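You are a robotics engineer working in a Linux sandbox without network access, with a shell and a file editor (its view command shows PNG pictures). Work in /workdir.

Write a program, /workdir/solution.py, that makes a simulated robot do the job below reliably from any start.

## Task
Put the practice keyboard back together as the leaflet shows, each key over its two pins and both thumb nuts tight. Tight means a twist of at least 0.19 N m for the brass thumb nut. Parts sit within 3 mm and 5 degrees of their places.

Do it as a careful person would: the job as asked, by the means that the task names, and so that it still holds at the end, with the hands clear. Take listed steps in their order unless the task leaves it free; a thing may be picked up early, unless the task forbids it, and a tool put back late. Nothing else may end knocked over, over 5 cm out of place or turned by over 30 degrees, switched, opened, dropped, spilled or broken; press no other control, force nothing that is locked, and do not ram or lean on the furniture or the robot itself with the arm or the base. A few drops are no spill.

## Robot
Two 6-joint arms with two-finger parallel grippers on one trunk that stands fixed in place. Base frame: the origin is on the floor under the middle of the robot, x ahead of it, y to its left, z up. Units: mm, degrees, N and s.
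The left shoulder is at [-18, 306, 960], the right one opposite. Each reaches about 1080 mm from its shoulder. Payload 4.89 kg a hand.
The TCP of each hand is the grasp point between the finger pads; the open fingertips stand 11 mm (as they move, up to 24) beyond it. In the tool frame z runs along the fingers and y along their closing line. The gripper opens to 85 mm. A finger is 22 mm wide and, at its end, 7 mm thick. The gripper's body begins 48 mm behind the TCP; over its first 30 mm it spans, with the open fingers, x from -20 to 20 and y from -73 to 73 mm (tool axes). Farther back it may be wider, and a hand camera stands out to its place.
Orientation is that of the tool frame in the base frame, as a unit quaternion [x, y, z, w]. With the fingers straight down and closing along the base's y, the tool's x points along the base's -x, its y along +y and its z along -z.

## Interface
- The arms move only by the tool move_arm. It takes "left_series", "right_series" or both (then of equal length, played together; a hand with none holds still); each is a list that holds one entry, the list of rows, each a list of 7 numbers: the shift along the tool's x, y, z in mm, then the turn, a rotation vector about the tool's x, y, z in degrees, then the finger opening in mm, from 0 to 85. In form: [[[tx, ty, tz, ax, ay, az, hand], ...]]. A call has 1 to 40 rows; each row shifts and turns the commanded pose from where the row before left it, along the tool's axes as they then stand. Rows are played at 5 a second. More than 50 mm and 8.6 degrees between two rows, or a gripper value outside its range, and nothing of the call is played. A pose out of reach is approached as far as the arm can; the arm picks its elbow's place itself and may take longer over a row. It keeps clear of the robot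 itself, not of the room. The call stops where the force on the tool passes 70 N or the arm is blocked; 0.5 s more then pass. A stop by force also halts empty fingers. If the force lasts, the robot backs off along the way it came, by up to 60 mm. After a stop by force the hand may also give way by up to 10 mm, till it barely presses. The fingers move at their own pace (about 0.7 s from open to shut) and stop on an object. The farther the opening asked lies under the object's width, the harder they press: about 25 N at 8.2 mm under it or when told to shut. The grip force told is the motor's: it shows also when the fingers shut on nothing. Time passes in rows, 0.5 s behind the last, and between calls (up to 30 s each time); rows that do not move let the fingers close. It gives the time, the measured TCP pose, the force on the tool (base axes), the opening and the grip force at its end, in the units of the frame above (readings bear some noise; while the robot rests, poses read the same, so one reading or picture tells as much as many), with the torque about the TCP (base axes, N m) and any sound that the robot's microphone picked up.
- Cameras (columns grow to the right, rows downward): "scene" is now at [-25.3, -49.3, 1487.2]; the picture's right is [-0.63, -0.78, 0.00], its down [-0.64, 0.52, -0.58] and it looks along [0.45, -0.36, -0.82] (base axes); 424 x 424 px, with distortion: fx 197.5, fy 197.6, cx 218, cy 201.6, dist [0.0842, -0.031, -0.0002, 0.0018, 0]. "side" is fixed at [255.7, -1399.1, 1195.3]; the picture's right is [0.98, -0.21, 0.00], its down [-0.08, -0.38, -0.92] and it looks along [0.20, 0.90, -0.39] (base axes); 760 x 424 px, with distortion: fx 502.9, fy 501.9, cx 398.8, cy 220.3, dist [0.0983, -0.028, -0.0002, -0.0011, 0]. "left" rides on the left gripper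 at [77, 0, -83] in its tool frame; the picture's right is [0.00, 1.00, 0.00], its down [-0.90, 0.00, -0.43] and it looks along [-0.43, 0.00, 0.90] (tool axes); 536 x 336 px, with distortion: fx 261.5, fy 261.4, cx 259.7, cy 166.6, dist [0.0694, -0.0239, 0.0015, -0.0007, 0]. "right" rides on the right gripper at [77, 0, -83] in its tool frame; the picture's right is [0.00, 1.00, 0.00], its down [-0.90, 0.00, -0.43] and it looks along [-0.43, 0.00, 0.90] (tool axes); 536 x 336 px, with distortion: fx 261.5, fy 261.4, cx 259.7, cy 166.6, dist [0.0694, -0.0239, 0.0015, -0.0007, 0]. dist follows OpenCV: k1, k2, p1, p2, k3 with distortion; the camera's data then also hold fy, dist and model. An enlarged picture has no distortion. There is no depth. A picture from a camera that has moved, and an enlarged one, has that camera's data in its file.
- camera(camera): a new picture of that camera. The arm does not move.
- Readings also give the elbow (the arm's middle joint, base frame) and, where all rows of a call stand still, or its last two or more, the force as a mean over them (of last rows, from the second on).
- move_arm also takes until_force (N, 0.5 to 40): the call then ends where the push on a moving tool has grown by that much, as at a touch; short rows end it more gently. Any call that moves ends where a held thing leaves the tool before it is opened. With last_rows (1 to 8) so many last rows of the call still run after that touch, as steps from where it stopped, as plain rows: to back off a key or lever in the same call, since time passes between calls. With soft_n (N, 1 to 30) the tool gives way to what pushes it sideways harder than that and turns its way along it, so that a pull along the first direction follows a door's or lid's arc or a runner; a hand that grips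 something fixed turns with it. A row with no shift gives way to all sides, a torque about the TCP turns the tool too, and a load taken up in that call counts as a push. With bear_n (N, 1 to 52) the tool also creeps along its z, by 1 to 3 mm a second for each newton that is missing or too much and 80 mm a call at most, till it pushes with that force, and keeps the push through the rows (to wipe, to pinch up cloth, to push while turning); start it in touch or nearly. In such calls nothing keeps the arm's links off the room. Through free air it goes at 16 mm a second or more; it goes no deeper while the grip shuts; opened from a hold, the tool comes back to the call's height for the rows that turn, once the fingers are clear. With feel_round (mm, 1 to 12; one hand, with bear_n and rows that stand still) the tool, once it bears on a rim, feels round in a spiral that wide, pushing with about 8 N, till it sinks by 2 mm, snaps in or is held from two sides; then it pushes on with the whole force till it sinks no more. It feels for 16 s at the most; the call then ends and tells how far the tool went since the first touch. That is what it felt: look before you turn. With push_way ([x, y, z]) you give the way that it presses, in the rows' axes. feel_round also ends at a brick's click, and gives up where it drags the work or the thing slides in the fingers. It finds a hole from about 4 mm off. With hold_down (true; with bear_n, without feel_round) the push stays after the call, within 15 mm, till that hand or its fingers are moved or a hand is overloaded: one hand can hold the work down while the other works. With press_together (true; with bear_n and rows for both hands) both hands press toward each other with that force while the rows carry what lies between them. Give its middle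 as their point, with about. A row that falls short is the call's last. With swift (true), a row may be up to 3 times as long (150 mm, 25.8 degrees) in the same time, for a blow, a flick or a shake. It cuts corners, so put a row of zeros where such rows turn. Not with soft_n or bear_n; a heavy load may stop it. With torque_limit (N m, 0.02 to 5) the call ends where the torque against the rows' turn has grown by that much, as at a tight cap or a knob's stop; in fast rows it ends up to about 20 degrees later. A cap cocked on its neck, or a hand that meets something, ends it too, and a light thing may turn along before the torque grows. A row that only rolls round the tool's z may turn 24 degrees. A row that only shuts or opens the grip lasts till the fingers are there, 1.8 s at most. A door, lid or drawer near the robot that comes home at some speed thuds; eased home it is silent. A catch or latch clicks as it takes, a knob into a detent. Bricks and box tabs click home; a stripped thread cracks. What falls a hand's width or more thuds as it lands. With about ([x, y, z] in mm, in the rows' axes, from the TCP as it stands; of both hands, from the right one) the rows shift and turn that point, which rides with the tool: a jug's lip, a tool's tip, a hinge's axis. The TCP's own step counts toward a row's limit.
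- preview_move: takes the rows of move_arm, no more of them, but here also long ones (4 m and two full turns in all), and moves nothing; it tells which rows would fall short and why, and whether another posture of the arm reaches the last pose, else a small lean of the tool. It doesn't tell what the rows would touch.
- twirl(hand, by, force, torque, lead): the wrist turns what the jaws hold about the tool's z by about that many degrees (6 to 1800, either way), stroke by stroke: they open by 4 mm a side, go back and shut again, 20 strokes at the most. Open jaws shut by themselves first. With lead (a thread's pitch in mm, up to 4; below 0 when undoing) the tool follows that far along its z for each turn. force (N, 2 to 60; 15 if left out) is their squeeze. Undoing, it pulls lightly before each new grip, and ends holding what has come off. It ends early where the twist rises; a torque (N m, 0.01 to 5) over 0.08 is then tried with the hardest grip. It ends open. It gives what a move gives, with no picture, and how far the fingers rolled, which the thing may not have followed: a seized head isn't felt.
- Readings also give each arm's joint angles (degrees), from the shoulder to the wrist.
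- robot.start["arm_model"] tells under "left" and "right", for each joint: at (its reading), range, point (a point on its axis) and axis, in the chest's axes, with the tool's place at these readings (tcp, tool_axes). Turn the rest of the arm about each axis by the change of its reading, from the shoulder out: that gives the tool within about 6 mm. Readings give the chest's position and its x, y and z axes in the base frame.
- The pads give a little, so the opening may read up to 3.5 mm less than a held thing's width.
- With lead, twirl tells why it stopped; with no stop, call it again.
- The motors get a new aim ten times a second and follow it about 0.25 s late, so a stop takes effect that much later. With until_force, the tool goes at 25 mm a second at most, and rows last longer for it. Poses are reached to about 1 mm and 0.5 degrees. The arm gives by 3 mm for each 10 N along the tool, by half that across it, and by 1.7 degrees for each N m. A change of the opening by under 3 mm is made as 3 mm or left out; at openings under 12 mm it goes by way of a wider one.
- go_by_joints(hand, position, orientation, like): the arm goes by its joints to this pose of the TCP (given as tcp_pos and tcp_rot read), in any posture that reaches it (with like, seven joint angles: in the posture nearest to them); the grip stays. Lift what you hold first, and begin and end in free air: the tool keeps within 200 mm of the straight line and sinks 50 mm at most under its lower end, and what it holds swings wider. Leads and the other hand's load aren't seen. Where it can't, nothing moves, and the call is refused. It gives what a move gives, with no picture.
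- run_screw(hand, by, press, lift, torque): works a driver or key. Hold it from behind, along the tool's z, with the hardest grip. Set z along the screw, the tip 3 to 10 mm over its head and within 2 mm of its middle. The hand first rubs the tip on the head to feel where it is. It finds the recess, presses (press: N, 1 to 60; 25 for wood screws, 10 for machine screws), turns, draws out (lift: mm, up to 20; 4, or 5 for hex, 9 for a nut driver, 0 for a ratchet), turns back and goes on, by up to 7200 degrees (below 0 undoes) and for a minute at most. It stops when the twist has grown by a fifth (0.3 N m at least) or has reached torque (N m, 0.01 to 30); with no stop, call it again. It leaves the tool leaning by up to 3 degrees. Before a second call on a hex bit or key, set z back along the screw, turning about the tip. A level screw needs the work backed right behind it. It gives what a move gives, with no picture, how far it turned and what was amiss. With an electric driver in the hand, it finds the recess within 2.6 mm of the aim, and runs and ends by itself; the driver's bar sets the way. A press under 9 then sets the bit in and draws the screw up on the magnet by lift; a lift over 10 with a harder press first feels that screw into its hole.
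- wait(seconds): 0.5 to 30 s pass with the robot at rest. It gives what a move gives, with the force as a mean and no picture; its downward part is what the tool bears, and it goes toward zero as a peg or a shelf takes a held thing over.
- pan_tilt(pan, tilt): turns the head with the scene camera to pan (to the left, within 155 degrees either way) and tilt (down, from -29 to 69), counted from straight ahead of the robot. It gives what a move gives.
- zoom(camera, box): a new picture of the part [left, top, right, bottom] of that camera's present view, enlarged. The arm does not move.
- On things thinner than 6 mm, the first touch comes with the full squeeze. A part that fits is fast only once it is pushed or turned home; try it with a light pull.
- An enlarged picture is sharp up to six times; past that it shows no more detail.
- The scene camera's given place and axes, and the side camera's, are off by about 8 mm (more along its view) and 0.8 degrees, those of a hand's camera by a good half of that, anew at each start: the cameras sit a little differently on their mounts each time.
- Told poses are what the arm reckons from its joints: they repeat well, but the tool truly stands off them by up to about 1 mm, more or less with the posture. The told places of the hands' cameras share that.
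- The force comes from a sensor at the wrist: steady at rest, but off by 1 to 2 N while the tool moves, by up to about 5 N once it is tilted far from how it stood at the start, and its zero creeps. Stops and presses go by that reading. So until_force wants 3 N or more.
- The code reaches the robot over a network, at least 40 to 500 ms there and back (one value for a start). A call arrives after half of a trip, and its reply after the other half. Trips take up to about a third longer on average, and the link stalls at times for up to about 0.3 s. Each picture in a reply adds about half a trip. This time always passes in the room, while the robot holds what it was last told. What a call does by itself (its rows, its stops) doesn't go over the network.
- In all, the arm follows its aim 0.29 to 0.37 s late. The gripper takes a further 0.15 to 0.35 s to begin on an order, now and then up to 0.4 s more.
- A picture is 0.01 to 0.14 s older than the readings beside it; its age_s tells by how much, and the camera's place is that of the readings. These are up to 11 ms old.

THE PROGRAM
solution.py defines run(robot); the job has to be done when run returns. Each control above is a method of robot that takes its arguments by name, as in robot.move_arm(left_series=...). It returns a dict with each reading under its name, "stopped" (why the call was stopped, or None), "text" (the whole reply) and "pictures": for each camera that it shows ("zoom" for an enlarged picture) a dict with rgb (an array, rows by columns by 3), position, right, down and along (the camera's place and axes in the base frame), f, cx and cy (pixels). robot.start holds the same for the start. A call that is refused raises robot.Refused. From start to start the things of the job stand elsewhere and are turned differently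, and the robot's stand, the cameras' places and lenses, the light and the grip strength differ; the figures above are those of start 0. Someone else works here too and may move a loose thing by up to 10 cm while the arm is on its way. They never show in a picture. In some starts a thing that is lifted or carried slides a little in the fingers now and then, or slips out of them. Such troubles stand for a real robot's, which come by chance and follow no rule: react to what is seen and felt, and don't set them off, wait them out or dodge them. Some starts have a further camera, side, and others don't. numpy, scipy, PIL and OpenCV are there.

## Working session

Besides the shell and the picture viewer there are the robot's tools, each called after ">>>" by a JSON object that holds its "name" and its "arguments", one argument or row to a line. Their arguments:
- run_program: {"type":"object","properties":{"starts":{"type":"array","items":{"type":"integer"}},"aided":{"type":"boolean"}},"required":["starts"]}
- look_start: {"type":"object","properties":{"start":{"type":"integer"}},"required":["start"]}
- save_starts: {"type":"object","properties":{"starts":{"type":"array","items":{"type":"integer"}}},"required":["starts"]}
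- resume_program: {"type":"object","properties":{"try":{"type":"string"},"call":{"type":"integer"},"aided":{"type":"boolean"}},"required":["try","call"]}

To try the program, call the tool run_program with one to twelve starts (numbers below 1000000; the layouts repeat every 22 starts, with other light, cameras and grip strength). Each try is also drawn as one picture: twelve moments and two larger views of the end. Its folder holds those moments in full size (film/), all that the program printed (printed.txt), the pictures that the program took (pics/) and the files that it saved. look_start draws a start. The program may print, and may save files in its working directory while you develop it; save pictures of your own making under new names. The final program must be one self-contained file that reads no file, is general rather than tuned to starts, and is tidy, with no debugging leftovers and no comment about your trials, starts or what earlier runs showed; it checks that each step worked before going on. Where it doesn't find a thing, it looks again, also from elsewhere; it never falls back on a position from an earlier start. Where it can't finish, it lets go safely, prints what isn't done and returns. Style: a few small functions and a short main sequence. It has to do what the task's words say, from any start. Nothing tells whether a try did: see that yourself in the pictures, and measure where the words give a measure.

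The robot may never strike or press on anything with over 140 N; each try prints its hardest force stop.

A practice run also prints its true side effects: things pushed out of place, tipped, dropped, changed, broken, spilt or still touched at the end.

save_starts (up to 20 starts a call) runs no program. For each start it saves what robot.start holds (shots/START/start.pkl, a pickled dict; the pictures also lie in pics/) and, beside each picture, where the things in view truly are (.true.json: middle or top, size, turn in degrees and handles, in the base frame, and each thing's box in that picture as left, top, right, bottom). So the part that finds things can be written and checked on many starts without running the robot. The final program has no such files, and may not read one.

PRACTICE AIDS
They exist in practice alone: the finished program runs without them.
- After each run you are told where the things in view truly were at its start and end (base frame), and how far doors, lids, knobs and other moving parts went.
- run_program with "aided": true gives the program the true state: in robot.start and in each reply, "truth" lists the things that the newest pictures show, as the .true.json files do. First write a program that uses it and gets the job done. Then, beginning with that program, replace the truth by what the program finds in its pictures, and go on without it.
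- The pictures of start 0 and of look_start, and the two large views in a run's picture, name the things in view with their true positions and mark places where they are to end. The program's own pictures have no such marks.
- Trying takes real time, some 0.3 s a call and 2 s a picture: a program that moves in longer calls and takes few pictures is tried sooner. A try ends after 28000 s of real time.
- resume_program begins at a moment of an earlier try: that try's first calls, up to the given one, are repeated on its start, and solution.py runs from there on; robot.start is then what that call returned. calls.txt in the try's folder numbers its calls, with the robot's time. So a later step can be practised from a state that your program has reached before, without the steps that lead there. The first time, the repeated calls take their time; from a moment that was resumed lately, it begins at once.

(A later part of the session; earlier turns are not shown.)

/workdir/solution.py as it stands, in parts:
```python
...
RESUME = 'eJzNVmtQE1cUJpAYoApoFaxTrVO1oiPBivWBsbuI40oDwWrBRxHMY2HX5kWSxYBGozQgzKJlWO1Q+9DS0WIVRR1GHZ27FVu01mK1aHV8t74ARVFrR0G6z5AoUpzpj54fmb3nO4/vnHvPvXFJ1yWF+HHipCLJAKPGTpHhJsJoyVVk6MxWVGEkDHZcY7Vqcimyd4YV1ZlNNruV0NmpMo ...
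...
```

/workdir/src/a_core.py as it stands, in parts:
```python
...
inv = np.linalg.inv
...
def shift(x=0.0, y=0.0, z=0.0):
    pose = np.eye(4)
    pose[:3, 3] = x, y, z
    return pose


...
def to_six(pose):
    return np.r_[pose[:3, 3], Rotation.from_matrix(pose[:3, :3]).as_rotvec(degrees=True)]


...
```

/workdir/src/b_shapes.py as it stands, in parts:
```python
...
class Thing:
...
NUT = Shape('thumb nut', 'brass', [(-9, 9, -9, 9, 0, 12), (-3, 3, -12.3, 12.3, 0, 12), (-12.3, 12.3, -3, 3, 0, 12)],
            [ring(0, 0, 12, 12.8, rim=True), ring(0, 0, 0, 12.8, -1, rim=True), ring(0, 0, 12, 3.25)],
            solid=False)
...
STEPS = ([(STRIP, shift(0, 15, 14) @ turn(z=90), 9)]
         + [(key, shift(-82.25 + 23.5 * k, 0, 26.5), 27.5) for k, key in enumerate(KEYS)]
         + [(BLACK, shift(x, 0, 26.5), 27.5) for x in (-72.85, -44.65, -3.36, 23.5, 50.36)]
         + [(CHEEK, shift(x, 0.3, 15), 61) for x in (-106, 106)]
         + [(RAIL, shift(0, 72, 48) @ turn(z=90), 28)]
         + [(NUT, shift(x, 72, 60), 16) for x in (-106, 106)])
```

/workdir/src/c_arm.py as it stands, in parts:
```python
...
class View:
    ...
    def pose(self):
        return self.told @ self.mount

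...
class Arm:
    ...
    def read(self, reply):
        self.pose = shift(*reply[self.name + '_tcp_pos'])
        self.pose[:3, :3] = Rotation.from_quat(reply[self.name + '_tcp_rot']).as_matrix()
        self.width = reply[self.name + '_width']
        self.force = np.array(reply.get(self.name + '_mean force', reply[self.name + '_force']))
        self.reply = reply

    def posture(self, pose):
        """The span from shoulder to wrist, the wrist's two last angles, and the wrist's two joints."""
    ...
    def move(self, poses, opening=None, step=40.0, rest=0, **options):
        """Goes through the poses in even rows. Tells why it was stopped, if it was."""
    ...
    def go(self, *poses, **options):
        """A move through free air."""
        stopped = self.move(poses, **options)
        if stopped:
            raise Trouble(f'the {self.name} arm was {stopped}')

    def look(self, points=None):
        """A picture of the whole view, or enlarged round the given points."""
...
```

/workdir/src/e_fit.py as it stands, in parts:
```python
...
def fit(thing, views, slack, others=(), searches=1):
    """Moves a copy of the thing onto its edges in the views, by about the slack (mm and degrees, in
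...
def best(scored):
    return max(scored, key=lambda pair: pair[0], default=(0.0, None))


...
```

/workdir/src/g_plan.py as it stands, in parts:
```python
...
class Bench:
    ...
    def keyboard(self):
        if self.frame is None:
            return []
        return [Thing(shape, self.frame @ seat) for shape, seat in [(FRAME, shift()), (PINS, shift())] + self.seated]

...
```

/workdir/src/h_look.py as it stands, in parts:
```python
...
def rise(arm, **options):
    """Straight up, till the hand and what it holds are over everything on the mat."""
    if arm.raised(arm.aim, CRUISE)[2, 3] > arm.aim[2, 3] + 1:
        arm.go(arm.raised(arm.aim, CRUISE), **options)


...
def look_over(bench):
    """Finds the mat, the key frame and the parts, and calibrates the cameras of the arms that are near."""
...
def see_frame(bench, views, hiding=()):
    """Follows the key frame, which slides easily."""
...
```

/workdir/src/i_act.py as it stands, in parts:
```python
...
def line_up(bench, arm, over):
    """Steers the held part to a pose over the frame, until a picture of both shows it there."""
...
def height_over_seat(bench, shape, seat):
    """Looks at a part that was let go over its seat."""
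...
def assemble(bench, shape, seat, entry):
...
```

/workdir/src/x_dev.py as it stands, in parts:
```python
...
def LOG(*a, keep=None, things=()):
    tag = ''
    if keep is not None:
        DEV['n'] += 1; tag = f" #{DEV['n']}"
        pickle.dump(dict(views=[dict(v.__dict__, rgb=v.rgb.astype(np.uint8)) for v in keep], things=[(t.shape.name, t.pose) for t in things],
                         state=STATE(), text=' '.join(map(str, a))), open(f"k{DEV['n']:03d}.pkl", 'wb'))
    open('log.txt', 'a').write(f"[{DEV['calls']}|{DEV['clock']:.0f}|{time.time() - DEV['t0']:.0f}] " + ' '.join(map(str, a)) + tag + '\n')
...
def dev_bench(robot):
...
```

```bash
cd /workdir && cat src/f_find.py src/g_plan.py
```

```text
# ---------------------------------------------------------------- finding things

HUES = {'red': 0, 'orange': 32, 'yellow': 56, 'green': 130, 'teal': 180, 'blue': 228, 'purple': 290}
ROLLS = (0, 90, -90, 180)


def has_colour(rgb, colour):
    """Tells the kit's colours in a picture that is balanced on the mat."""
    red, yellow = (np.log((rgb[..., k] + 5) / (rgb[..., k + 1] + 5)) for k in (0, 1))
    light = rgb.max(-1)
    return {'white': (light > 130) & (abs(red) < 0.11) & (abs(yellow) < 0.2),
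            'black': (light < 60) & (abs(red) < 0.2) & (yellow > -0.12) | (light < 25),
            'brown': (red > 0.22) & (red < 1.0) & (red > yellow - 0.03),
            'green': (red < -0.3) & (yellow > 0.15),
            'brass': (yellow > 0.7) & (yellow > 3 * red) & (light > 50),
            'red': (red > 0.7) & (yellow < 0.35)}[colour]


def colour_votes(views, grid, colour):
    """For each point of the grid, the share of the views in which it has that colour."""
    votes, count = np.zeros((2, *grid.shape[:2]), np.float32)
    for view in views:
        shown = view.shows(grid.reshape(-1, 3)).reshape(votes.shape)
        rgb = view.colours(view.project(grid))
        mat = rgb[shown & (blueness(rgb) > 0.01) & (rgb.min(2) > 40) & (rgb.max(2) < 220)]
        if len(mat) > 300:
            balanced = rgb / np.percentile(mat, 60, axis=0) * (100, 125, 150)
            balanced[rgb.min(2) > 215] = 255
            votes += shown & has_colour(balanced, colour)
            count += shown
    return votes / np.maximum(count, 1)


def patches(votes, grid, width, length, apart=0.7):
    """Level poses of the rectangles of that size that the votes fill best."""
    step = norm(grid[0, 1] - grid[0, 0])
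    x, y = np.meshgrid(*[np.arange(-int(length * 0.65 / step) - 4, int(length * 0.65 / step) + 5) * step] * 2)
    yaws, scores = np.arange(0, 180, 4.0), []
    for c, s in zip(np.cos(np.radians(yaws)), np.sin(np.radians(yaws))):
        out = np.maximum(abs(c * x + s * y) - width / 2, abs(c * y - s * x) - length / 2)
        inside, rim = out < 0, (out > 2) & (out < 10)
        scores.append(cv2.filter2D(votes, -1, inside / inside.sum() - 0.7 * rim / rim.sum()))
    fill, yaws = np.max(scores, 0), yaws[np.argmax(scores, 0)] + heading(grid[0, 1] - grid[0, 0])
    while fill.max() > 0.12:
        at = np.unravel_index(fill.argmax(), fill.shape)
        pose = shift(*grid[at]) @ turn(z=yaws[at])
        yield pose
        fill[(abs(apply(inv(pose), grid)[..., :2]) < (width / 2 + 5, length * apart)).all(2)] = 0


def marks_match(thing, views, others):
    """From -1 to 1: whether the holes and dots that should be in sight are there."""
    total, count = 0.0, 0.5
    for view, (point, beside, face, colour) in itertools.product(views, thing.shape.marks):
        pair = np.array([point, beside], float)
        facing = unit(apply(inv(thing.pose), view.pose[:3, 3]) - point)[2] * face
        if facing > 0.25 and in_sight(thing, pair, view, others).all():
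            spot, plain = view.colours(view.project(apply(thing.pose, pair))) + 10
            r, g, b = spot / plain
            tint = np.array([r - (g + b) / 2, 0.866 * (g - b)])
            if colour == 'hole':
                match = np.clip((0.8 - g) * 5, -1, 1) * min(1.0, plain.max() / 80)
            else:
                off = (heading(tint) - HUES[colour] + 180) % 360 - 180
                match = 2 * np.exp(-(off / 22) ** 2) * min(1.0, norm(tint) / 0.1) - 1
            total, count = total + match * facing, count + facing
    return total / count


def nearest_views(views, point):
    return sorted((view for view in views if view.shows(point[None])), key=lambda v: norm(v.pose[:3, 3] - point))[:4]


def rated(guess, views, slack, others):
    """A fit with a score by its edges and marks, of about 1 for a clear match."""
    support, thing = fit(guess, views, slack, others, searches=2)
    return support + 0.3 * marks_match(thing, views, others) - 0.04 * (thing.pose[2, 2] < 0.5), thing


def readings(patch, shapes, rolls, views, mat, others):
    """Each of the shapes fitted to a patch in each way that it may lie."""
    found, views = [], nearest_views(views, patch[:3, 3])
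    beyond = (abs(apply(inv(mat), patch[:3, 3])[:2]) - MAT.size[:2] / 2).max()
    ground = mat[2, 3] - np.interp(beyond, (-5, 15), (0, MAT.size[2] - 2))
    slack = np.array([6, 8, 1.5, 0.5, 1.5, 2.5] if beyond < -20 else [7, 9, 4, 3, 10, 2.5])
    for shape, roll, yaw in itertools.product(shapes, rolls, (0, 180)):
        if not (yaw and shape in (STRIP, RAIL, NUT) or roll == 180 and shape in (RAIL, NUT)):
            pose = at_height(patch, ground + shape.size[0 if roll % 180 else 2] / 2) @ turn(z=yaw) @ turn(y=roll)
            found.append(rated(Thing(shape, pose @ shift(*-shape.middle)), views,
                               slack[[2, 1, 0, 5, 4, 3]] if roll % 180 else slack, others))
    return found


def discover(shapes, views, mat, known):
    """Finds as many of the wanted parts as the views show, apart from the known things."""
    found = []
    for colour, length in sorted({(shape.colour, shape.size[1]) for shape in shapes}, reverse=True):
        alike = [shape for shape in shapes if (shape.colour, shape.size[1]) == (colour, length)]
        grid = ground_grid(mat @ shift(0, 50, alike[0].size[2] / 2 - 2), 500, 265, 2.5)
        votes = colour_votes(views, grid, colour)
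        for rolls, enough, apart in ((ROLLS[:1], 0.85, 0.7), (ROLLS, 0.65, 0.7), (ROLLS, 0.45, 0.25)):
            if not alike:
                break
            for thing in known + found:
                votes[thing.distance(grid.reshape(-1, 3)).reshape(votes.shape) < 4] = 0
            spots = itertools.islice(patches(votes, grid, alike[0].size[0], length, apart), len(alike) + 2)
            scored = [pair for patch in spots
                      for pair in readings(patch, dict.fromkeys(alike), rolls, views, mat, known + found)]
            for score, thing in sorted(scored, key=lambda pair: -pair[0]):
                thing.score = score
                if score > enough and thing.shape in alike and not any(map(thing.overlaps, known + found)):
                    found.append(thing)
                    alike.remove(thing.shape)
    return found


def spot_frame(views, mat):
    """Finds the key frame by the wider of its red felts."""
    grid = ground_grid(mat @ shift(z=29), 500, 260, 2.5)
    spots = itertools.islice(patches(colour_votes(views, grid, 'red'), grid, 58, 188), 1)
    return best(fit(Thing(FRAME, at_height(patch, mat[2, 3] + 3) @ turn(z=yaw) @ shift(y=37)),
                    nearest_views(views, patch[:3, 3]), (8, 8, 6, 1, 1, 2), searches=2)
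                for patch in spots for yaw in (90, -90))


# ---------------------------------------------------------------- planning

class Bench:
    """The arms, and what is known of the mat, the key frame and the parts."""

    def __init__(self, robot):
        self.robot, self.arms = robot, [Arm(robot, 'right'), Arm(robot, 'left')]
        self.mat, self.frame, self.loose, self.seated = None, None, [], []

    def other(self, arm):
        return self.arms[arm is self.arms[0]]

    def seeing(self):
        return [arm for arm in self.arms if arm.calibrated]

    def furniture(self):
        """The mat, the table with what stands at its back, and the leaflet that leans behind the mat."""
        return [Thing(MAT, self.mat), Thing(TABLE, self.mat), Thing(LEAFLET, self.mat @ shift(0, 205, -9) @ turn(x=-30))]

    def keyboard(self):
        if self.frame is None:
            return []
        return [Thing(shape, self.frame @ seat) for shape, seat in [(FRAME, shift()), (PINS, shift())] + self.seated]

    def things(self, but=None):
        return [thing for thing in self.keyboard() + self.loose if thing is not but]


@functools.cache
def hand_shape(opening):
    return Shape('hand', None, hand_boxes(opening), spacing=8)


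def has_room(arm, pose, opening, obstacles, margin):
    """Whether the arm reaches the pose with its hand and wrist clear of the obstacles."""
    if not arm.reaches(pose):
        return False
    hand, wrist = Thing(hand_shape(round(opening)), pose), arm.posture(pose)[3]
    return all(thing.distance(wrist).min() > 68 and (thing.distance(pose[None, :3, 3]) > 220 or hand.gap(thing) > margin)
               for thing in obstacles)


class Grip:
    """A way to hold a part. `pose` is the tool's, in the part's axes; with no roll it comes from the part's top."""

    def __init__(self, shape, y, depth, flip, pitch=0, roll=0):
        box = shape.boxes[-1]
        if roll % 180:
            box = np.r_[box[:4], 0, box[5]]
        self.width, height = (box[1::2] - box[::2])[[2, 0] if roll % 180 else [0, 2]]
        rise = height / 2 - depth + 8 * abs(np.sin(np.radians(pitch)))
        self.pose = (shift(box[:2].mean(), y, box[4:].mean()) @ turn(y=roll) @ shift(z=rise) @ turn(z=flip)
                     @ turn(z=90) @ DOWN @ turn(y=pitch) @ shift(z=-tip_reach(self.width)))
        self.about = dict(y=y, depth=depth, flip=flip, pitch=pitch, roll=roll)


def grips(shape, depths, pitches, roll=0):
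    """Grips with their costs: best is a deep, upright one near the middle, with an end of the part in view."""
    low, high = shape.boxes[-1, 2:4]
    for flip, y, depth, pitch in itertools.product((0, 180), range(-100, 101, 10), depths, pitches):
        if low + 12 <= y <= high - 8 or y == 0:
            unseen = max(0.0, abs(shape.middle[1] + shape.size[1] / 2 * (1 if flip else -1) - y) - 76)
            cost = abs(y - shape.middle[1]) / 10 + unseen / 3 + abs(pitch) / 5 + (max(depths) - depth) * 0.7 + (not flip)
            yield cost, Grip(shape, y, depth, flip, pitch, roll)


def cheapest_first(options):
    return [option[1:] for option in sorted(options, key=lambda option: option[0])]


def twins(thing):
    """The poses in which a part fills the same room."""
    return [thing.pose @ turn(z=yaw) for yaw in TWINS.get(thing.shape, (0,))]


def way_in(arm, thing, grip, play, obstacles, margin):
    """The twin pose of the thing at which the hand can come down to the grip with that much play, if any."""
    for pose in sorted(twins(thing), key=lambda twin: abs(arm.posture(twin @ grip.pose)[2])):
        tool = pose @ grip.pose
        if arm.reaches(shift(z=100) @ tool) and has_room(arm, tool, grip.width + play, obstacles, margin):
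            return pose
    return None


def plan_transfer(bench, thing, seat):
    """An arm and a grip that suit a part both where it lies and at its seat, the play of the open
    fingers, and how far over the seat they have to let go."""
    around = bench.furniture() + bench.things(but=thing)
    pitches = (0,) if thing.shape is NUT else (0, -10, 10, -20, 20)
    options = [(cost + drop * 0.4 + (14 - play) / 2 + norm(thing.middle - arm.base) / 200, arm, grip, play, drop)
               for cost, grip in grips(thing.shape, (9, 7, 5.5), pitches) for arm in bench.seeing()
               for play in (14, 7) for drop in (0, 1.5, 3.5, 5, 6.5)]
    at_part = functools.cache(lambda arm, grip, play: way_in(arm, thing, grip, play, around, 1.5) is not None)
    at_seat = functools.cache(lambda arm, grip, drop: way_in(
        arm, Thing(thing.shape, bench.frame @ shift(z=drop) @ seat), grip, 4, around, 0.6) is not None)
    return next(((arm, grip, play, drop) for arm, grip, play, drop in cheapest_first(options)
                 if at_part(arm, grip, play) and at_seat(arm, grip, drop)), None)
```

```bash
cd /workdir && cat src/h_look.py src/i_act.py src/x_dev.py src/y_main.py tools/build.py tools/lib.py
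```

```text
# ---------------------------------------------------------------- looking round

CRUISE = MAT_HEIGHT + 95


def rise(arm, **options):
    """Straight up, till the hand and what it holds are over everything on the mat."""
    if arm.raised(arm.aim, CRUISE)[2, 3] > arm.aim[2, 3] + 1:
        arm.go(arm.raised(arm.aim, CRUISE), **options)


def cruise(arm, goal, opening=None):
    """Takes the hand to a pose, or as far down toward it as is clear of everything on the mat."""
    rise(arm)
    arm.go(*(arm.raised(pose, CRUISE) for pose in arm.route(goal)), opening=opening, rest=2)


def park(arm):
    home = shift(330, arm.side * 640, 1100) @ turn(z=arm.side * 30) @ DOWN
    if not np.allclose(arm.aim, home, atol=0.01):
        arm.go(at_height(arm.aim, max(arm.aim[2, 3], 1000)))
        cruise(arm, home)


def travel(bench, arm, goal, opening=None):
    park(bench.other(arm))
    cruise(arm, goal, opening)


def view_from(bench, arm, target, far, yaw, tilt=(0, 0, 0), aside=0.0, points=None):
    """Looks at the target from a pose as near to the wanted one as the arm and the room allow."""
    inward = np.cross(unit((target - arm.base) * (1, 1, 0)), UP)
    sight = shift(*-apply(CAMERA, (aside, -0.18 * far, far)))
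    for lean, spin in cheapest_first((abs(lean) + abs(spin) / 5, lean, spin)
                                     for lean in range(-30, 50, 10) for spin in range(-175, 180, 25)):
        pose = shift(*target) @ turn(*inward * lean) @ turn(*tilt) @ turn(z=yaw + spin) @ DOWN @ sight
        if has_room(arm, pose, WIDE_OPEN, bench.furniture(), 40):
            travel(bench, arm, pose, WIDE_OPEN)
            return [arm.look(points)]
    return []


def arm_for(bench, point, arms):
    """The arm nearest to a point, with a preference for the one nearest to the mat."""
    main = min(arms, key=lambda arm: norm(bench.mat[:3, 3] - arm.base))
    return min(arms, key=lambda arm: norm(point - arm.base) - 200 * (arm is main))


def wide_views(bench, spots, arms, far=330):
    """Whole pictures of spots on the mat, first with one arm and then with the other."""
    spots = apply(bench.mat, [(u, v, 0) for u, v in spots])
    return [view for arm in arms for spot in spots if arm_for(bench, spot, arms) is arm
            for view in view_from(bench, arm, spot, far, heading(bench.mat[:3, 1]))]


def survey(bench, arms, columns=5):
    spots = [(u, v) for k, u in enumerate(np.linspace(420, -420, columns)) for v in (-130, 130)[::1 - 2 * (k % 2)]]
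    return wide_views(bench, spots, arms, far=430 - 20 * columns)


def close_views(bench, thing):
    """Enlarged pictures of a part from its two sides."""
    arm = arm_for(bench, thing.middle, bench.seeing())
    along = unit(thing.pose[:3, 1] * (1, 1, 0))
    around = np.vstack([thing.corners + offset for offset in corners([(-15, 15, -15, 15, 0, 0)])])
    return [view for tilt in (-24, 24) for view in
            view_from(bench, arm, thing.middle, 270, heading(thing.middle - arm.base), along * tilt, points=around)]


def calibrate(bench, arm):
    """Learns how the hand's camera sits on its mount, from six views of the key frame."""
    frame = Thing(FRAME, bench.frame)
    yaw, views = heading(frame.middle - arm.base), []
    for far in (290, 340):
        for spin, pitch, roll, aside in ((-75, 0, 0, 0), (0, -25, 0, -110), (0, 22, 0, 0),
                                         (0, 0, -20, 110), (0, 0, 20, -110), (75, 0, 0, 0)):
            tilt = apply(turn(z=yaw), (roll, pitch, 0))
            views += view_from(bench, arm, frame.middle, far, yaw + spin, tilt, aside, frame.corners)
        pose, agreeing = solve_mount(arm.mount, solve_mount(arm.mount, bench.frame, views)[0], views)
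        LOG('calibrate', arm.name, len(views), agreeing, to_six(arm.mount), to_six(pose))
        if agreeing >= max(5, 0.7 * len(views)):
            bench.frame, arm.calibrated = pose, True
            return


def take_stock(bench, views):
    """Forgets the loose parts that the views should show and don't, and searches them for missing ones."""
    for thing in list(bench.loose):
        near = [view for view in nearest_views(views, thing.middle) if view.shows(thing.corners).all()]
        if near and fit(thing, near, (1, 1, 1, 0.3, 0.3, 0.3), bench.things(but=thing), searches=0)[0] < 0.4:
            LOG('gone', thing.shape.name)
            bench.loose.remove(thing)
    missing = [shape for shape, _, _ in STEPS[len(bench.seated):]]
    for thing in bench.loose:
        missing.remove(thing.shape)
    bench.loose += discover(missing, views, bench.mat, bench.things() + bench.furniture()[2:])
    LOG('stock', len(bench.loose) + len(bench.seated), 'sought', len(missing), keep=views)


def look_over(bench):
    """Finds the mat, the key frame and the parts, and calibrates the cameras of the arms that are near."""
    bench.mat = at_height(spot_mat(View(bench.robot.start['pictures']['scene'])), MAT_HEIGHT)
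    for columns in (5, 7):
        views = survey(bench, bench.arms, columns)
        for arm in bench.arms[::-1]:
            frame = spot_frame(views, bench.mat)[1]
            if frame and any(view.mount is arm.mount for view in views):
                bench.frame = bench.frame if bench.seeing() else frame.pose
                calibrate(bench, arm)
        views = [view for view in views if any(view.mount is arm.mount for arm in bench.seeing())]
        support, mat = fit(Thing(MAT, bench.mat), views, (12, 12, 0.5, 0.05, 0.05, 1), searches=4)
        if support > 0.5:
            bench.mat = shift(*mat.pose[:3, 3]) @ turn(z=heading(mat.pose[:3, 0]))
            return take_stock(bench, views)
    raise Trouble('the mat with the key frame was not found')


def locate(bench, shape):
    """A close look at a loose part of that shape. Where it isn't there, it is sought nearby and then everywhere."""
    for attempt in range(6):
        alike = [thing for thing in bench.loose if thing.shape is shape]
        if not alike:
            take_stock(bench, survey(bench, bench.seeing(), columns=6 + attempt % 3))
            continue
        thing = max(alike, key=lambda part: part.pose[2, 2] * 50 + min(25, *map(part.gap, bench.things(but=part))))
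        bench.loose.remove(thing)
        views, others = close_views(bench, thing), bench.things()
        patch = shift(*thing.middle) @ turn(z=heading(thing.pose[:3, 1]) - 90)
        score, seen = best([rated(thing, views, (3, 3, 3, 2, 4, 2), others)]
                           + readings(patch, [shape], ROLLS, views, bench.mat, others))
        LOG('close', round(score, 2), to_six(inv(thing.pose) @ seen.pose), 'z', seen.middle[2] - bench.mat[2, 3], keep=views, things=[seen])
        if score > 0.55:
            bench.loose.append(seen)
            return seen
        u, v, _ = apply(inv(bench.mat), thing.middle)
        take_stock(bench, wide_views(bench, [(u - 80, v - 40), (u, v + 40), (u + 80, v - 40)], bench.seeing(), far=300))
    raise Trouble(f'the {shape.name} was not found')


def see_frame(bench, views, hiding=()):
    """Follows the key frame, which slides easily."""
    others = bench.things()[1:] + list(hiding)
    support, frame = fit(Thing(FRAME, bench.frame), views, (3, 3, 0.7, 0.15, 0.15, 1), others)
    if support < 0.55:
        support, frame = best(fit(Thing(FRAME, bench.frame @ shift(x, y)), views, (8, 8, 0.7, 0.15, 0.15, 4), others, 2)
                              for x in range(-100, 101, 20) for y in range(-100, 101, 20))
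    LOG('   frame', round(support, 2), to_six(inv(bench.frame) @ frame.pose))
    if support < 0.5:
        raise Trouble('the key frame does not show clearly')
    bench.frame = frame.pose


def see_held(arm, view):
    """Finds how the part lies in the fingers, where it may have slid or swung."""
    shape, tips = arm.held.shape, shift(z=tip_reach(arm.width) - 4)
    scored = []
    for swing, slide in itertools.product((0, -4, 4, -9, 9, -15, 15), (0, -8, 8, -16, 16)):
        guess = Thing(shape, arm.pose @ tips @ turn(y=swing) @ inv(tips) @ arm.held.pose @ shift(y=slide))
        support, thing = fit(guess, [view], (0.7, 3, 1.5, 2, 0.3, 0.5))
        scored.append((support - 0.002 * (abs(swing) + abs(slide)), thing))
    support, thing = best(scored)
    LOG('   held', round(support, 2), to_six(inv(arm.pose @ arm.held.pose) @ thing.pose), keep=[view], things=[thing])
    if support < 0.4:
        raise Trouble(f'the {shape.name} does not show clearly in the fingers')
    if norm(apply(arm.pose, arm.held.corners) - thing.corners, axis=1).max() > 3:
        arm.held = Thing(shape, inv(arm.pose) @ thing.pose)
    return thing


# ---------------------------------------------------------------- handling parts

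def settle(arm, goal):
    """Corrects the aim for what the arm stands off it, on the way to a goal nearby."""
    return arm.aim @ inv(arm.pose) @ goal


def close_on(arm, grip, shape):
    arm.go(arm.aim, opening=0)
    if abs(arm.width - grip.width) > 3.5:
        raise Trouble(f'the fingers missed the {shape.name}')
    arm.held = Thing(shape, inv(grip.pose))


def let_go(arm, play):
    arm.go(arm.aim, opening=arm.width + play, rest=2)
    arm.held = None


def pick(bench, arm, thing, grip, play):
    others = bench.things(but=thing)
    thing.pose = way_in(arm, thing, grip, play, bench.furniture() + others, 1.5)
    travel(bench, arm, thing.pose @ grip.pose, grip.width + play)
    arm.go(shift(z=45) @ thing.pose @ grip.pose, rest=2)
    view = arm.look()
    support, seen = fit(thing, [view], (1.5, 1.5, 0.7, 0.3, 0.3, 0.7), others)
    LOG('pregrasp', grip.about, play, round(support, 2), to_six(inv(thing.pose) @ seen.pose), keep=[view], things=[seen])
    if support < 0.4:
        raise Trouble(f'the {thing.shape.name} is no longer where it was')
    goal = seen.pose @ grip.pose
    arm.go(shift(z=20) @ goal, rest=1)
    arm.move([settle(arm, goal)], step=3, until_force=5)
    LOG('   down', to_six(inv(goal) @ arm.pose))
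    if arm.pose[2, 3] > goal[2, 3] + 3:
        raise Trouble(f'the fingers met something over the {thing.shape.name}')
    close_on(arm, grip, thing.shape)
    LOG('   closed', arm.width, arm.force)
    rise(arm, step=20)
    bench.loose.remove(thing)


def line_up(bench, arm, over):
    """Steers the held part to a pose over the frame, until a picture of both shows it there."""
    allowed = np.array((0.35, 0.35, 1.5) if arm.held.shape is NUT else (0.6, 0.7, 2.0))
    for attempt in range(7):
        view = arm.look()
        part = see_held(arm, view)
        see_frame(bench, [view], [part])
        goal = min(twins(Thing(part.shape, bench.frame @ over)), key=lambda twin: angle(twin[:3, 0], part.pose[:3, 0]))
        miss = apply(inv(goal), part.corners) - part.shape.corners
        LOG('   miss', abs(miss).max(0))
        if (abs(miss) < allowed * max(1.0, attempt / 3)).all():
            return
        square = (np.ptp(miss, axis=0) < allowed * 1.2).all()
        step = shift(*goal[:3, :3] @ -(miss.min(0) + miss.max(0)) / 2) if square else goal @ inv(part.pose)
        arm.go(step @ arm.aim, step=12, rest=2)
    raise Trouble(f'the {arm.held.shape.name} could not be lined up')


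def lower_on(bench, arm, seat, entry, drop):
    """Lowers the held part over its pins, feeling for anything in its way."""
    for _ in range(3):
        line_up(bench, arm, shift(z=entry + 4) @ seat)
        over, start = arm.aim, arm.pose
        arm.move([shift(z=drop - entry - 4) @ over], step=2, until_force=5)
        LOG('lowered', to_six(inv(start) @ arm.pose), 'of', entry + 4 - drop, arm.force)
        if start[2, 3] - arm.pose[2, 3] > entry + 4 - max(drop + 1.5, 4):
            return
        arm.go(over, step=8, rest=2)
    raise Trouble(f'the {arm.held.shape.name} does not go over its pins')


def height_over_seat(bench, shape, seat):
    """Looks at a part that was let go over its seat."""
    thing = Thing(shape, bench.frame @ seat)
    views = close_views(bench, thing)
    see_frame(bench, views, [thing])
    support, seen = best(fit(Thing(shape, bench.frame @ shift(z=z) @ seat), views, (1, 1, 3, 2, 1, 0.5), bench.keyboard(), 2)
                         for z in (0, 6))
    LOG('seated', round(support, 2), to_six(inv(bench.frame @ seat) @ seen.pose), keep=views, things=[seen])


def assemble(bench, shape, seat, entry):
    thing = locate(bench, shape)
    arm, grip, play, drop = plan_transfer(bench, thing, seat)
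    pick(bench, arm, thing, grip, play)
    goal = way_in(arm, Thing(shape, bench.frame @ shift(z=drop) @ seat), grip, 4, bench.furniture() + bench.things(), 0.6)
    travel(bench, arm, goal @ grip.pose)
    if shape is NUT: return nut_test(bench, arm, seat, entry)
    lower_on(bench, arm, seat, entry, drop)
    let_go(arm, 4)
    rise(arm, step=20)
    height_over_seat(bench, shape, seat)
    bench.seated.append((shape, seat))


import pickle, base64, zlib, time, traceback
np.set_printoptions(precision=2, suppress=True, linewidth=190)
DEV = dict(n=0, calls=0, bench=None, t0=time.time(), clock=0)
def LOG(*a, keep=None, things=()):
    tag = ''
    if keep is not None:
        DEV['n'] += 1; tag = f" #{DEV['n']}"
        pickle.dump(dict(views=[dict(v.__dict__, rgb=v.rgb.astype(np.uint8)) for v in keep], things=[(t.shape.name, t.pose) for t in things],
                         state=STATE(), text=' '.join(map(str, a))), open(f"k{DEV['n']:03d}.pkl", 'wb'))
    open('log.txt', 'a').write(f"[{DEV['calls']}|{DEV['clock']:.0f}|{time.time() - DEV['t0']:.0f}] " + ' '.join(map(str, a)) + tag + '\n')
def STATE():
    b = DEV['bench']
    return dict(mat=b.mat, frame=b.frame, loose=[(t.shape.name, t.pose) for t in b.loose], seated=len(b.seated),
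                arms=[dict(mount=a.mount, calibrated=a.calibrated, aim=a.aim, opening=a.opening, held=a.held and (a.held.shape.name, a.held.pose)) for a in b.arms],
                start={'arm_model': b.robot.start['arm_model'], 'chest position': b.robot.start['chest position'],
                       'lens': {a.name: dict({k: a.lens[k] for k in ('f', 'cx', 'cy')}, size=a.lens['rgb'].shape) for a in b.arms}})
class Counting:
    def __init__(s, robot): s.r = robot; s.start = dict(robot.start); s.Refused = robot.Refused
    def __getattr__(s, k):
        def call(**kw):
            DEV['calls'] += 1; r = getattr(s.r, k)(**kw); DEV['clock'] = r.get('clock', DEV['clock'])
            if r.get('stopped') or r.get('sound') or 'hear' in r['text'] or 'sound' in r['text']:
                LOG('   !', k, str(r.get('stopped'))[:100], [l for l in r['text'].splitlines() if 'sound' in l or 'hear' in l])
            return r
        return call
def dev_bench(robot):
    robot = Counting(robot)
    if RESUME:
        st = pickle.loads(zlib.decompress(base64.b64decode(RESUME))); SH = {s.name: s for s, _, _ in STEPS}
        robot.start.update(st['start']); robot.start['pictures'] = {n: dict(l, rgb=np.zeros(l['size'])) for n, l in st['start']['lens'].items()}
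    b = DEV['bench'] = Bench(robot)
    if RESUME:
        b.mat, b.frame, b.loose, b.seated = st['mat'], st['frame'], [Thing(SH[n], p) for n, p in st['loose']], [s[:2] for s in STEPS[:st['seated']]]
        for a, d in zip(b.arms, st['arms']):
            a.__dict__.update(d); a.held = a.held and Thing(SH[a.held[0]], a.held[1])
    return b
def nut_test(bench, arm, seat, entry):
    line_up(bench, arm, shift(z=entry + 4) @ seat)
    arm.go(arm.aim)
    LOG('NUT', keep=[])
    raise Trouble('nut')

def run(robot):
    bench = dev_bench(robot)
    try:
        if not RESUME: look_over(bench)
        for shape, seat, entry in STEPS[len(bench.seated):]:
            bench.arms[0].go(bench.arms[0].aim)
            LOG('=== STEP', len(bench.seated), shape.name, keep=[])
            assemble(bench, shape, seat, entry)
    except Exception:
        LOG(traceback.format_exc()); print(traceback.format_exc()[-600:])
import sys,glob,pickle,zlib,base64
res=None
if len(sys.argv)>1: res=base64.b64encode(zlib.compress(pickle.dumps(pickle.load(open(sys.argv[1],'rb'))['state']))).decode()
open('/workdir/solution.py','w').write(''.join(open(f).read() for f in sorted(glob.glob('/workdir/src/*.py')))+f'\nRESUME = {res!r}\n')
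import pickle,glob,sys,time,os
from PIL import Image
for f in sorted(glob.glob('/workdir/src/[a-w]_*.py')): exec(compile(open(f).read(),f,'exec'))
np.set_printoptions(precision=2,suppress=True,linewidth=190)
def asview(d,mounts=None):
    v=View.__new__(View);v.__dict__.update(d);v.rgb=v.rgb.astype(np.float32)
    if mounts: v.mount=mounts[d['arm']]
    return v
def survey(i):
    d=pickle.load(open(glob.glob(f'/workdir/runs/00[89]_start{i}/survey.pkl')[0],'rb'))
    d['mounts']={'left':np.eye(4),'right':np.eye(4)}
    if os.path.exists(f'/workdir/cal/{i}.pkl'): d.update(pickle.load(open(f'/workdir/cal/{i}.pkl','rb')))
    d['views']=[asview(v,d['mounts']) for v in d['views']];return d
def topview(views,T,hx,hy,res):
    G=ground_grid(T,hx,hy,res);P=G.reshape(-1,3);best=np.full(len(P),1e9);out=np.zeros((len(P),3),np.uint8)
    for v in views:
        c=norm(P-v.pose[:3,3],axis=1);ok=c<best;ok[ok]=v.shows(P[ok]);out[ok]=v.colours(v.project(G)).reshape(-1,3)[ok];best[ok]=c[ok]
    return out.reshape(G.shape)[::-1].copy()
def grid(ims,cols,f):
    ims=list(ims)+[ims[0]*0]*(-len(ims)%cols)
    Image.fromarray(np.vstack([np.hstack(ims[r:r+cols]) for r in range(0,len(ims),cols)]).astype(np.uint8)).save(f)
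def closeups(name):
    m=pickle.load(open('/workdir/cal/0.pkl','rb'))['mounts']['right'];out=[]
    for f in sorted(glob.glob(f'/workdir/runs/006_start0/{name}_?.pkl')):
        v=View(pickle.load(open(f,'rb')));v.mount=m;out.append(v)
    return out
def overlay(v,things,sc=1,col=(0,255,0)):
    im=cv2.resize(v.rgb.astype(np.uint8),None,fx=sc,fy=sc,interpolation=cv2.INTER_CUBIC)
    for t in things:
        E=t.shape.edges;eye=apply(inv(t.pose),v.pose[:3,3])
        E=E[np.einsum('nkj,nj->nk',E[:,2:],unit(eye-E[:,0])).max(1)>.1];E=E[in_sight(t,E[:,0],v,())]
        for u in v.project(apply(t.pose,E[:,0])): cv2.circle(im,tuple(int(round(x)) for x in (u+.5)*sc-.5),1 if sc>=1 else 0,col,-1)
    return im
def pad(im,w=536,h=336):
    o=np.zeros((h,w,3),np.uint8);o[:min(h,im.shape[0]),:min(w,im.shape[1])]=im[:h,:w];return o
DEBUG=True
SH={s.name:s for s in KEYS+[BLACK,STRIP,CHEEK,RAIL,NUT,FRAME]}
class Fake:
    def __init__(s,st): s.start=st
def bench_of(i):
    d=survey(i);b=Bench(Fake(d['start']));b.mat=d['matfit'];f=pickle.load(open(f'/workdir/cal/found{i}.pkl','rb'))
    b.frame=f[0][1];b.loose=[Thing(SH[n],p) for n,p in f[1:]]
    for a in b.arms: a.calibrated=any(v.arm==a.name and v.tag=='survey' for v in d['views'])
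    return b
def LOG(*a,**k): print(*a)
def kept(run,n):
    d=pickle.load(open(glob.glob(f'/workdir/runs/{run}/k{int(n):03d}.pkl')[0],'rb'))
    d['views']=[asview(v) for v in d['views']];d['things']=[Thing(SH[n],p) for n,p in d['things']];return d
def bench_from(d):
    st=d['state'];s=dict(survey(0)['start']);s.update(st['start']);b=Bench(Fake(s))
    b.mat, b.frame, b.loose, b.seated = st['mat'], st['frame'], [Thing(SH[n], p) for n, p in st['loose']], [s[:2] for s in STEPS[:st['seated']]]
    for a, e in zip(b.arms, st['arms']):
        a.__dict__.update(e); a.held = a.held and Thing(SH[a.held[0]], a.held[1]);a.pose=a.aim.copy()
    return b
```

View /workdir/start0/pics/000_scene.png

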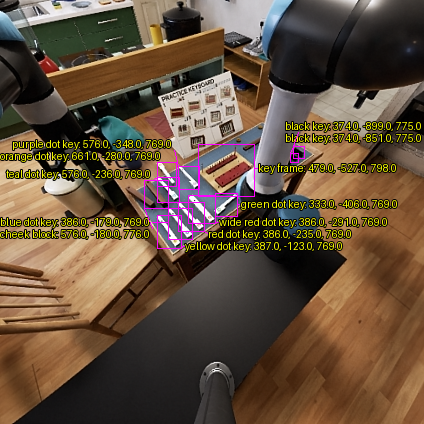

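```bash
cd /workdir && head -40 runs/010_start0/log.txt && tail -60 runs/012_start0/log.txt && ls runs/012_start0 | grep -v pkl && cat tools/show.py tools/crop.py tools/t14.py tools/t5.py
```

```text
[34|56|56] calibrate right 6 6 [ 3.81  2.66 -0.75 -0.42  0.6   0.31] [ 478.62 -527.08  762.13    0.01   -0.03  -90.19]
[34|56|67] stock 19 sought 19 #1
[35|72|78] === STEP 0 contact strip #2
[39|79|85] close 1.06 [ 0.91 -0.    0.31 -0.05  0.57 -0.04] z 5.245204853642463 #3
[42|84|89] pregrasp {'y': 10, 'depth': 7, 'flip': 180, 'pitch': 0, 'roll': 0} 14 0.84 [-0.11 -0.59 -0.09  0.02  0.06 -0.12] servo [ 0.44 -0.36  0.41  0.16 -0.04 -0.28] #4
[44|88|92]    down None [ 0.62 -0.29 -0.18  0.09 -0.06  0.08]
[45|89|94]    closed 12.0 [-0.1   0.02  0.73]
[48|94|102]    held 0.83 [ 0.04 -0.74 -0.69  0.43  0.02  0.06] #5
[48|94|102]    frame 0.85 [ 0.71 -0.08  0.13  0.04  0.04 -0.02]
[48|94|102]    miss [ 0.55  0.59 64.18] servo [ 0.61  0.16  0.32  0.03 -0.14 -0.03]
[50|97|107]    held 0.79 [-0.1   0.72 -0.75  0.21 -0.01 -0.13] #6
[50|97|107]    frame 0.89 [-0.13  0.05 -0.01 -0.06  0.01 -0.  ]
[50|97|107]    miss [0.4  0.04 0.95] servo [-0.07 -0.01 -0.2   0.11  0.1  -0.14]
[51|100|111]    ! move_arm stopped in row 7 (right hand): the force on the tool changed by as much as was asked; the commanded pose now lies on the row's line, as far along as the tool got []
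[51|100|111] lowered stopped in row 7 (right hand): the force on the tool changed by as much as was asked; the commanded pose now lies on the row's line, as far along as the tool got [-0.07  0.5  11.6  -0.   -0.49  0.  ] of 13 [-0.4 -0.1  0.6]
[57|110|121]    frame 0.8 [-0.68  0.18  0.19  0.11 -0.05 -0.02]
[57|110|121] seated 0.82 [-0.16 -0.61  0.87 -0.04  0.38  0.02] #7
[58|112|122] === STEP 1 red dot key #8
[62|118|129] close 1.1 [-0.49  0.16 -0.35 -0.09  0.28  0.03] z 10.187699497705808 #9
[65|126|136] pregrasp {'y': 0, 'depth': 9, 'flip': 180, 'pitch': 0, 'roll': 0} 14 0.81 [ 0.44 -0.27  0.46  0.01  0.02  0.01] servo [ 0.66 -0.53 -1.64  0.5   0.    0.14] #10
[67|130|139]    down None [ 0.74  0.83  0.61 -0.21 -0.12  0.15]
[68|132|141]    closed 13.1 [-0.35 -0.32  0.51]
[72|145|159]    held 0.84 [ 0.48 -0.43 -0.55 -0.47  0.01  0.05] #11
[72|145|159]    frame 0.87 [ 0.42  0.06 -0.03 -0.15 -0.07  0.03]
[72|145|159]    miss [ 0.6   0.39 34.78] servo [ 0.2  -0.51 -0.96  0.24 -0.    0.11]
[74|147|162]    held 0.84 [-0.35  0.62  0.98  1.12 -0.01  0.09] #12
[74|147|162]    frame 0.85 [ 0.12 -0.6   0.15  0.02  0.    0.03]
[74|147|162]    miss [0.38 0.67 2.03] servo [-0.44  0.27 -0.56  0.22  0.01  0.2 ]
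[76|149|165]    held 0.81 [ 0.02  0.76  0.44  0.49 -0.   -0.03] #13
[76|149|165]    frame 0.88 [-0.27  0.05 -0.14 -0.01 -0.03 -0.02]
[76|149|165]    miss [0.63 1.26 1.58] servo [ 0.22 -0.42 -0.99  0.54 -0.13  0.24]
[78|151|168]    held 0.79 [-0.04 -3.51  1.36 -5.57  0.02  0.08] #14
[78|151|168]    frame 0.87 [ 0.21 -0.11  0.33  0.02 -0.   -0.01]
[78|151|168]    miss [0.14 3.76 8.22] servo [ 0.17 -0.28 -0.72  0.41 -0.01  0.28]
[80|153|171]    held 0.86 [0.18 0.84 0.42 0.89 0.01 0.02] #15
[80|153|171]    frame 0.9 [-0.06  0.12 -0.34 -0.02 -0.06 -0.01]
[80|153|171]    miss [0.49 0.7  2.37] servo [-0.83 -0.38 -1.1   0.09 -0.09  0.22]
[82|155|173]    held 0.85 [-0.04 -0.05 -0.04  0.36 -0.    0.01] #16
[82|155|173]    frame 0.85 [-0.21  0.01  0.24 -0.07 -0.02 -0.03]
[82|155|173]    miss [0.4  0.8  1.35] servo [ 0.08 -0.25 -0.69  0.52 -0.06  0.16]
[364|780|913]    held 0.84 [-0.1  -0.33 -0.84  0.34 -0.01 -0.04] #105
[364|780|913]    frame 0.83 [-0.    0.12  0.    0.    0.   -0.05]
[364|780|913]    miss [0.52 0.5  0.59]
[365|782|917]    ! move_arm stopped in row 4 (right hand): the force on the tool changed by as much as was asked; the commanded  []
[365|782|917] lowered [-0.57 -0.1   4.7   0.    0.    0.  ] of 59.5 [-1.1  0.2  0.3]
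[367|784|921]    held 0.81 [ 0.1   0.48 -0.5   0.73 -0.   -0.1 ] #106
[367|784|921]    frame 0.83 [-0.   -0.17 -0.   -0.    0.   -0.  ]
[367|784|921]    miss [3.71 0.37 4.19]
[369|786|924]    held 0.84 [-0.19 -0.28 -0.85  0.4  -0.01 -0.04] #107
[369|786|924]    frame 0.83 [-0.45  0.18  0.    0.    0.    0.02]
[369|786|924]    miss [0.55 0.77 0.63]
[371|788|926]    held 0.84 [-0.2  -0.47 -0.99  0.3  -0.01 -0.05] #108
[371|788|926]    frame 0.82 [-0.01  0.18  0.    0.    0.   -0.03]
[371|788|926]    miss [0.69 0.39 1.12]
[373|790|929]    held 0.82 [ 0.1  -0.07 -0.72  0.59 -0.   -0.06] #109
[373|790|929]    frame 0.83 [ 0.   -0.12 -0.    0.   -0.    0.04]
[373|790|929]    miss [0.52 1.11 0.97]
[375|792|932]    held 0.82 [-0.15  0.28 -0.46  0.6  -0.01 -0.07] #110
[375|792|932]    frame 0.83 [-0.   -0.09 -0.   -0.    0.   -0.03]
[375|792|932]    miss [0.64 0.21 0.71]
[376|800|942] lowered [ 0.12 -0.34 60.01 -0.   -0.   -0.  ] of 59.5 [ 0.  -0.2  0.5]
[382|812|956]    frame 0.88 [ 0.42 -0.07 -0.07 -0.01 -0.08 -0.05]
[382|812|956] seated 0.85 [-0.49 -0.    2.03 -0.07 -0.34 -0.15] #111
[383|813|957] === STEP 15 cheek block #112
[387|820|963] close 1.04 [ 0.03  0.49 -0.28  0.   -0.33 -0.  ] z 17.618049145691884 #113
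[390|825|967] pregrasp {'y': 0, 'depth': 7, 'flip': 0, 'pitch': 0, 'roll': 0} 14 0.79 [ 0.07  0.41 -0.49 -0.03  0.   -0.03] #114
[392|829|970]    down [ 0.32 -0.29  0.47 -0.02  0.36  0.39]
[393|830|972]    closed 22.0 [-0.12  0.28  1.04]
[396|836|981]    held 0.9 [0.13 0.85 0.36 0.42 0.01 0.14] #115
[396|836|981]    frame 0.83 [-0.    0.14 -0.    0.    0.    0.03]
[396|836|981]    miss [ 1.45  0.52 12.36]
[398|838|985]    held 0.89 [0.04 0.74 0.39 0.43 0.   0.2 ] #116
[398|838|985]    frame 0.82 [ 0.   -0.04  0.   -0.   -0.   -0.01]
[398|838|985]    miss [0.39 0.33 0.47]
[399|846|1000] lowered [-0.49  0.   59.1  -0.   -0.11  0.  ] of 59.5 [-0.3 -0.4  2.5]
[405|855|1023]    frame 0.85 [-0.83  0.32 -0.19 -0.01  0.06 -0.03]
[405|855|1024] seated 0.89 [ 0.08 -0.91  1.93 -0.07  0.3  -0.28] #117
[406|856|1025] === STEP 16 rail #118
[410|862|1030] close 1.07 [-0.16  0.03  0.8  -0.1   1.19 -0.03] z 6.2535085244485344 #119
[413|867|1035] pregrasp {'y': 40, 'depth': 9, 'flip': 180, 'pitch': 0, 'roll': 0} 14 0.83 [-0.09 -0.43 -0.09 -0.08 -0.    0.02] #120
[415|871|1038]    down [-0.69 -0.35  0.74 -0.03 -0.3   0.14]
[416|872|1039]    closed 22.0 [-0.27  0.47  0.68]
[417|874|1042]    ! move_arm stopped in row 5 (right hand): the held thing left the tool; the commanded pose is now the measured  []
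[417|874|1042] Traceback (most recent call last):
  File "solution.py", line 1053, in run
    assemble(bench, shape, seat, entry)
    ~~~~~~~~^^^^^^^^^^^^^^^^^^^^^^^^^^^
  File "solution.py", line 993, in assemble
    pick(bench, arm, thing, grip, play)
    ~~~~^^^^^^^^^^^^^^^^^^^^^^^^^^^^^^^
  File "solution.py", line 945, in pick
    rise(arm, step=20)
    ~~~~^^^^^^^^^^^^^^
  File "solution.py", line 749, in rise
    arm.go(arm.raised(arm.aim, CRUISE), **options)
    ~~~~~~^^^^^^^^^^^^^^^^^^^^^^^^^^^^^^^^^^^^^^^^
  File "solution.py", line 352, in go
    raise Trouble(f'the {self.name} arm was {stopped}')
<run_path>.Trouble: the right arm was stopped in row 5 (right hand): the held thing left the tool; the commanded pose is now the measured one

calls.txt
film
film.png
log.txt
pics
printed.txt
solution.py
exec(open('/workdir/tools/lib.py').read())
# show.py run scale cols n n ...
ims=[];sc=float(sys.argv[2])
for n in sys.argv[4:]:
    d=kept(sys.argv[1],n)
    for v in d['views']:
        im=pad(overlay(v,d['things'],sc),int(536*sc),int(336*sc));cv2.putText(im,n,(5,20),0,.7,(255,255,0),2);ims.append(im)
grid(ims,int(sys.argv[3]),'/workdir/view/m.png')
exec(open('/workdir/tools/lib.py').read())
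# crop.py run cols gamma n:x:y[:view] ...
ims=[]
for a in sys.argv[4:]:
    n,x,y,*k=map(int,a.split(':'));d=kept(sys.argv[1],n);v=d['views'][k[0] if k else 0];v.rgb=255*(v.rgb/255)**float(sys.argv[3])
    im=overlay(v,d['things'],4);ims.append(cv2.getRectSubPix(im,(300,300),(x*4,y*4)))
grid(ims,int(sys.argv[2]),'/workdir/view/m.png')
exec(open('tools/lib.py').read())
for i in map(int,sys.argv[1:]):
    b=bench_of(i);t0=time.time();out=[]
    for k,(shape,seat,entry) in enumerate(STEPS):
        c=[t for t in b.loose if t.shape is shape]
        if c:
            t=c[0]
            if angle(t.pose[:3,2],UP)<50:
                p=plan_transfer(b,t,seat)
                if p is None: out.append(f"\n    NO {shape.name} d={[int(norm((t.middle-a.base)[:2])) for a in b.arms]} off-radial={90-abs(90-angle(t.pose[:3,1]*[1,1,0],(t.middle-b.arms[0].base)*[1,1,0])):.0f} at {apply(inv(b.mat),t.middle).round()} gap {min(t.gap(o) for o in b.things(t)):.0f}")
                elif len(sys.argv)<3 or p[1].about['pitch'] or p[2]<14: out.append(f"{shape.name[:6]}:{p[0].name[0]}{list(p[1].about.values())[:4]}{p[2:]}")
            b.loose.remove(t)
        b.seated.append((shape,seat))
    print(i,[int(norm((b.frame[:3,3]-a.base)[:2])) for a in b.arms if a.calibrated],'%.0fs'%(time.time()-t0),' '.join(out))
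exec(open('tools/lib.py').read())
ims=[]
for i in map(int,sys.argv[1:]):
    d=survey(i);V=[v for v in d['views'] if v.tag=='survey']
    im=topview(V,at_height(d['mat'],765),560,290,1.4);cv2.putText(im,str(i),(5,25),0,.9,(255,255,0),2);ims.append(im)
grid(ims,2,'view/m.png')
```

```bash
cd /workdir && ls -la --time-style=full-iso runs/008_start*/survey.pkl runs/008_start*/solution.py | awk '{print $7,$9}' | sort | head -30; nproc; cat runs/012_start0/calls.txt | tail -5; sed -n 1,12p runs/012_start0/printed.txt
```

```text
01:46:19.556428045 runs/008_start6/solution.py
01:46:19.832911573 runs/008_start1/solution.py
01:46:20.286184978 runs/008_start7/solution.py
01:46:20.854828337 runs/008_start4/solution.py
01:46:47.280718374 runs/008_start3/solution.py
01:46:47.777006092 runs/008_start10/solution.py
01:46:48.666120174 runs/008_start8/solution.py
01:46:48.976636708 runs/008_start0/solution.py
01:47:10.924287057 runs/008_start5/solution.py
01:47:11.954061459 runs/008_start9/solution.py
01:47:14.096126600 runs/008_start2/solution.py
01:47:33.937890729 runs/008_start7/survey.pkl
01:47:38.101890542 runs/008_start6/survey.pkl
01:47:47.777890107 runs/008_start4/survey.pkl
01:47:53.893889833 runs/008_start1/survey.pkl
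01:47:57.881889654 runs/008_start10/survey.pkl
01:47:59.369889587 runs/008_start3/survey.pkl
01:48:02.801889433 runs/008_start0/survey.pkl
01:48:12.425889000 runs/008_start8/survey.pkl
01:48:31.885888127 runs/008_start9/survey.pkl
01:48:32.681888091 runs/008_start5/survey.pkl
01:48:33.205888067 runs/008_start2/survey.pkl
2
471 867.1 s zoom
472 868.5 s move_arm
473 870.8 s move_arm
474 872.3 s move_arm
475 874.3 s move_arm
^^^^^^^^^^^
  File "solution.py", line 993, in assemble
    pick(bench, arm, thing, grip, play)
    ~~~~^^^^^^^^^^^^^^^^^^^^^^^^^^^^^^^
  File "solution.py", line 945, in pick
    rise(arm, step=20)
    ~~~~^^^^^^^^^^^^^^
  File "solution.py", line 749, in rise
    arm.go(arm.raised(arm.aim, CRUISE), **options)
    ~~~~~~^^^^^^^^^^^^^^^^^^^^^^^^^^^^^^^^^^^^^^^^
  File "solution.py", line 352, in go
    raise Trouble(f'the {self.name} arm was {stopped}')
```

```bash
cd /workdir && python - <<'E'
import re
s=open('src/x_dev.py').read()
s=s[:s.index('def nut_test')]
s+='''def nut_height(bench, arm, seat):
    view = arm.look()
    see_frame(bench, [view])
    support, seen = best(fit(Thing(NUT, bench.frame @ shift(z=z) @ seat), [view], (0.2, 0.2, 2, 0.3, 0.3, 0.1), bench.keyboard(), 2) for z in range(0, 20, 3))
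    LOG('  nut seen', round(support, 2), to_six(inv(bench.frame) @ seen.pose), keep=[view], things=[seen])
def nut_test(bench, arm, seat, entry):
    R = bench.robot
    def where(tag): LOG(tag, 'nut', to_six(inv(bench.frame) @ arm.pose @ arm.held.pose), 'F', arm.force, 'M', arm.reply[arm.name + '_moment'], 'w', arm.width, 'roll', round(arm.posture(arm.pose)[2]))
    line_up(bench, arm, shift(z=entry + 4) @ seat)
    where('over')
    arm.move([shift(z=-20) @ arm.aim], step=1, until_force=3)
    where('touch')
    arm.go(arm.aim, rest=2)
    where('rest')
    for by, tq in ((180, .05), (360, .05), (360, .05), (720, .25), (1800, .25), (1800, .25), (1800, .25), (90, .25)):
        r = R.twirl(hand=arm.name, by=by, lead=1.0, torque=tq)
        arm.read(r); arm.aim = arm.pose.copy(); arm.opening = arm.width
        LOG('TWIRL', by, tq, r['stopped'], '|', [l for l in r['text'].splitlines() if not l.startswith(('left_', 'right_', 'chest', 'head'))], [k for k in r if not k.startswith(('left_', 'right_'))])
        where('after')
        nut_height(bench, arm, seat)
    arm.held = None
    rise(arm, step=20)
    height_over_seat(bench, NUT, seat)
    bench.seated.append((NUT, seat))
'''
open('src/x_dev.py','w').write(s)
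open('src/y_main.py','w').write('''
def run(robot):
    bench = dev_bench(robot)
    try:
        if not RESUME: look_over(bench)
        for shape, seat, entry in STEPS[14:18]:
            LOG('=== STEP', len(bench.seated), shape.name, keep=[])
            assemble(bench, shape, seat, entry)
    except Exception:
        LOG(traceback.format_exc()); print(traceback.format_exc()[-600:])
''')
E
python tools/build.py
```

```text
Traceback (most recent call last):
  File "<stdin>", line 3, in <module>
ValueError: substring not found
```

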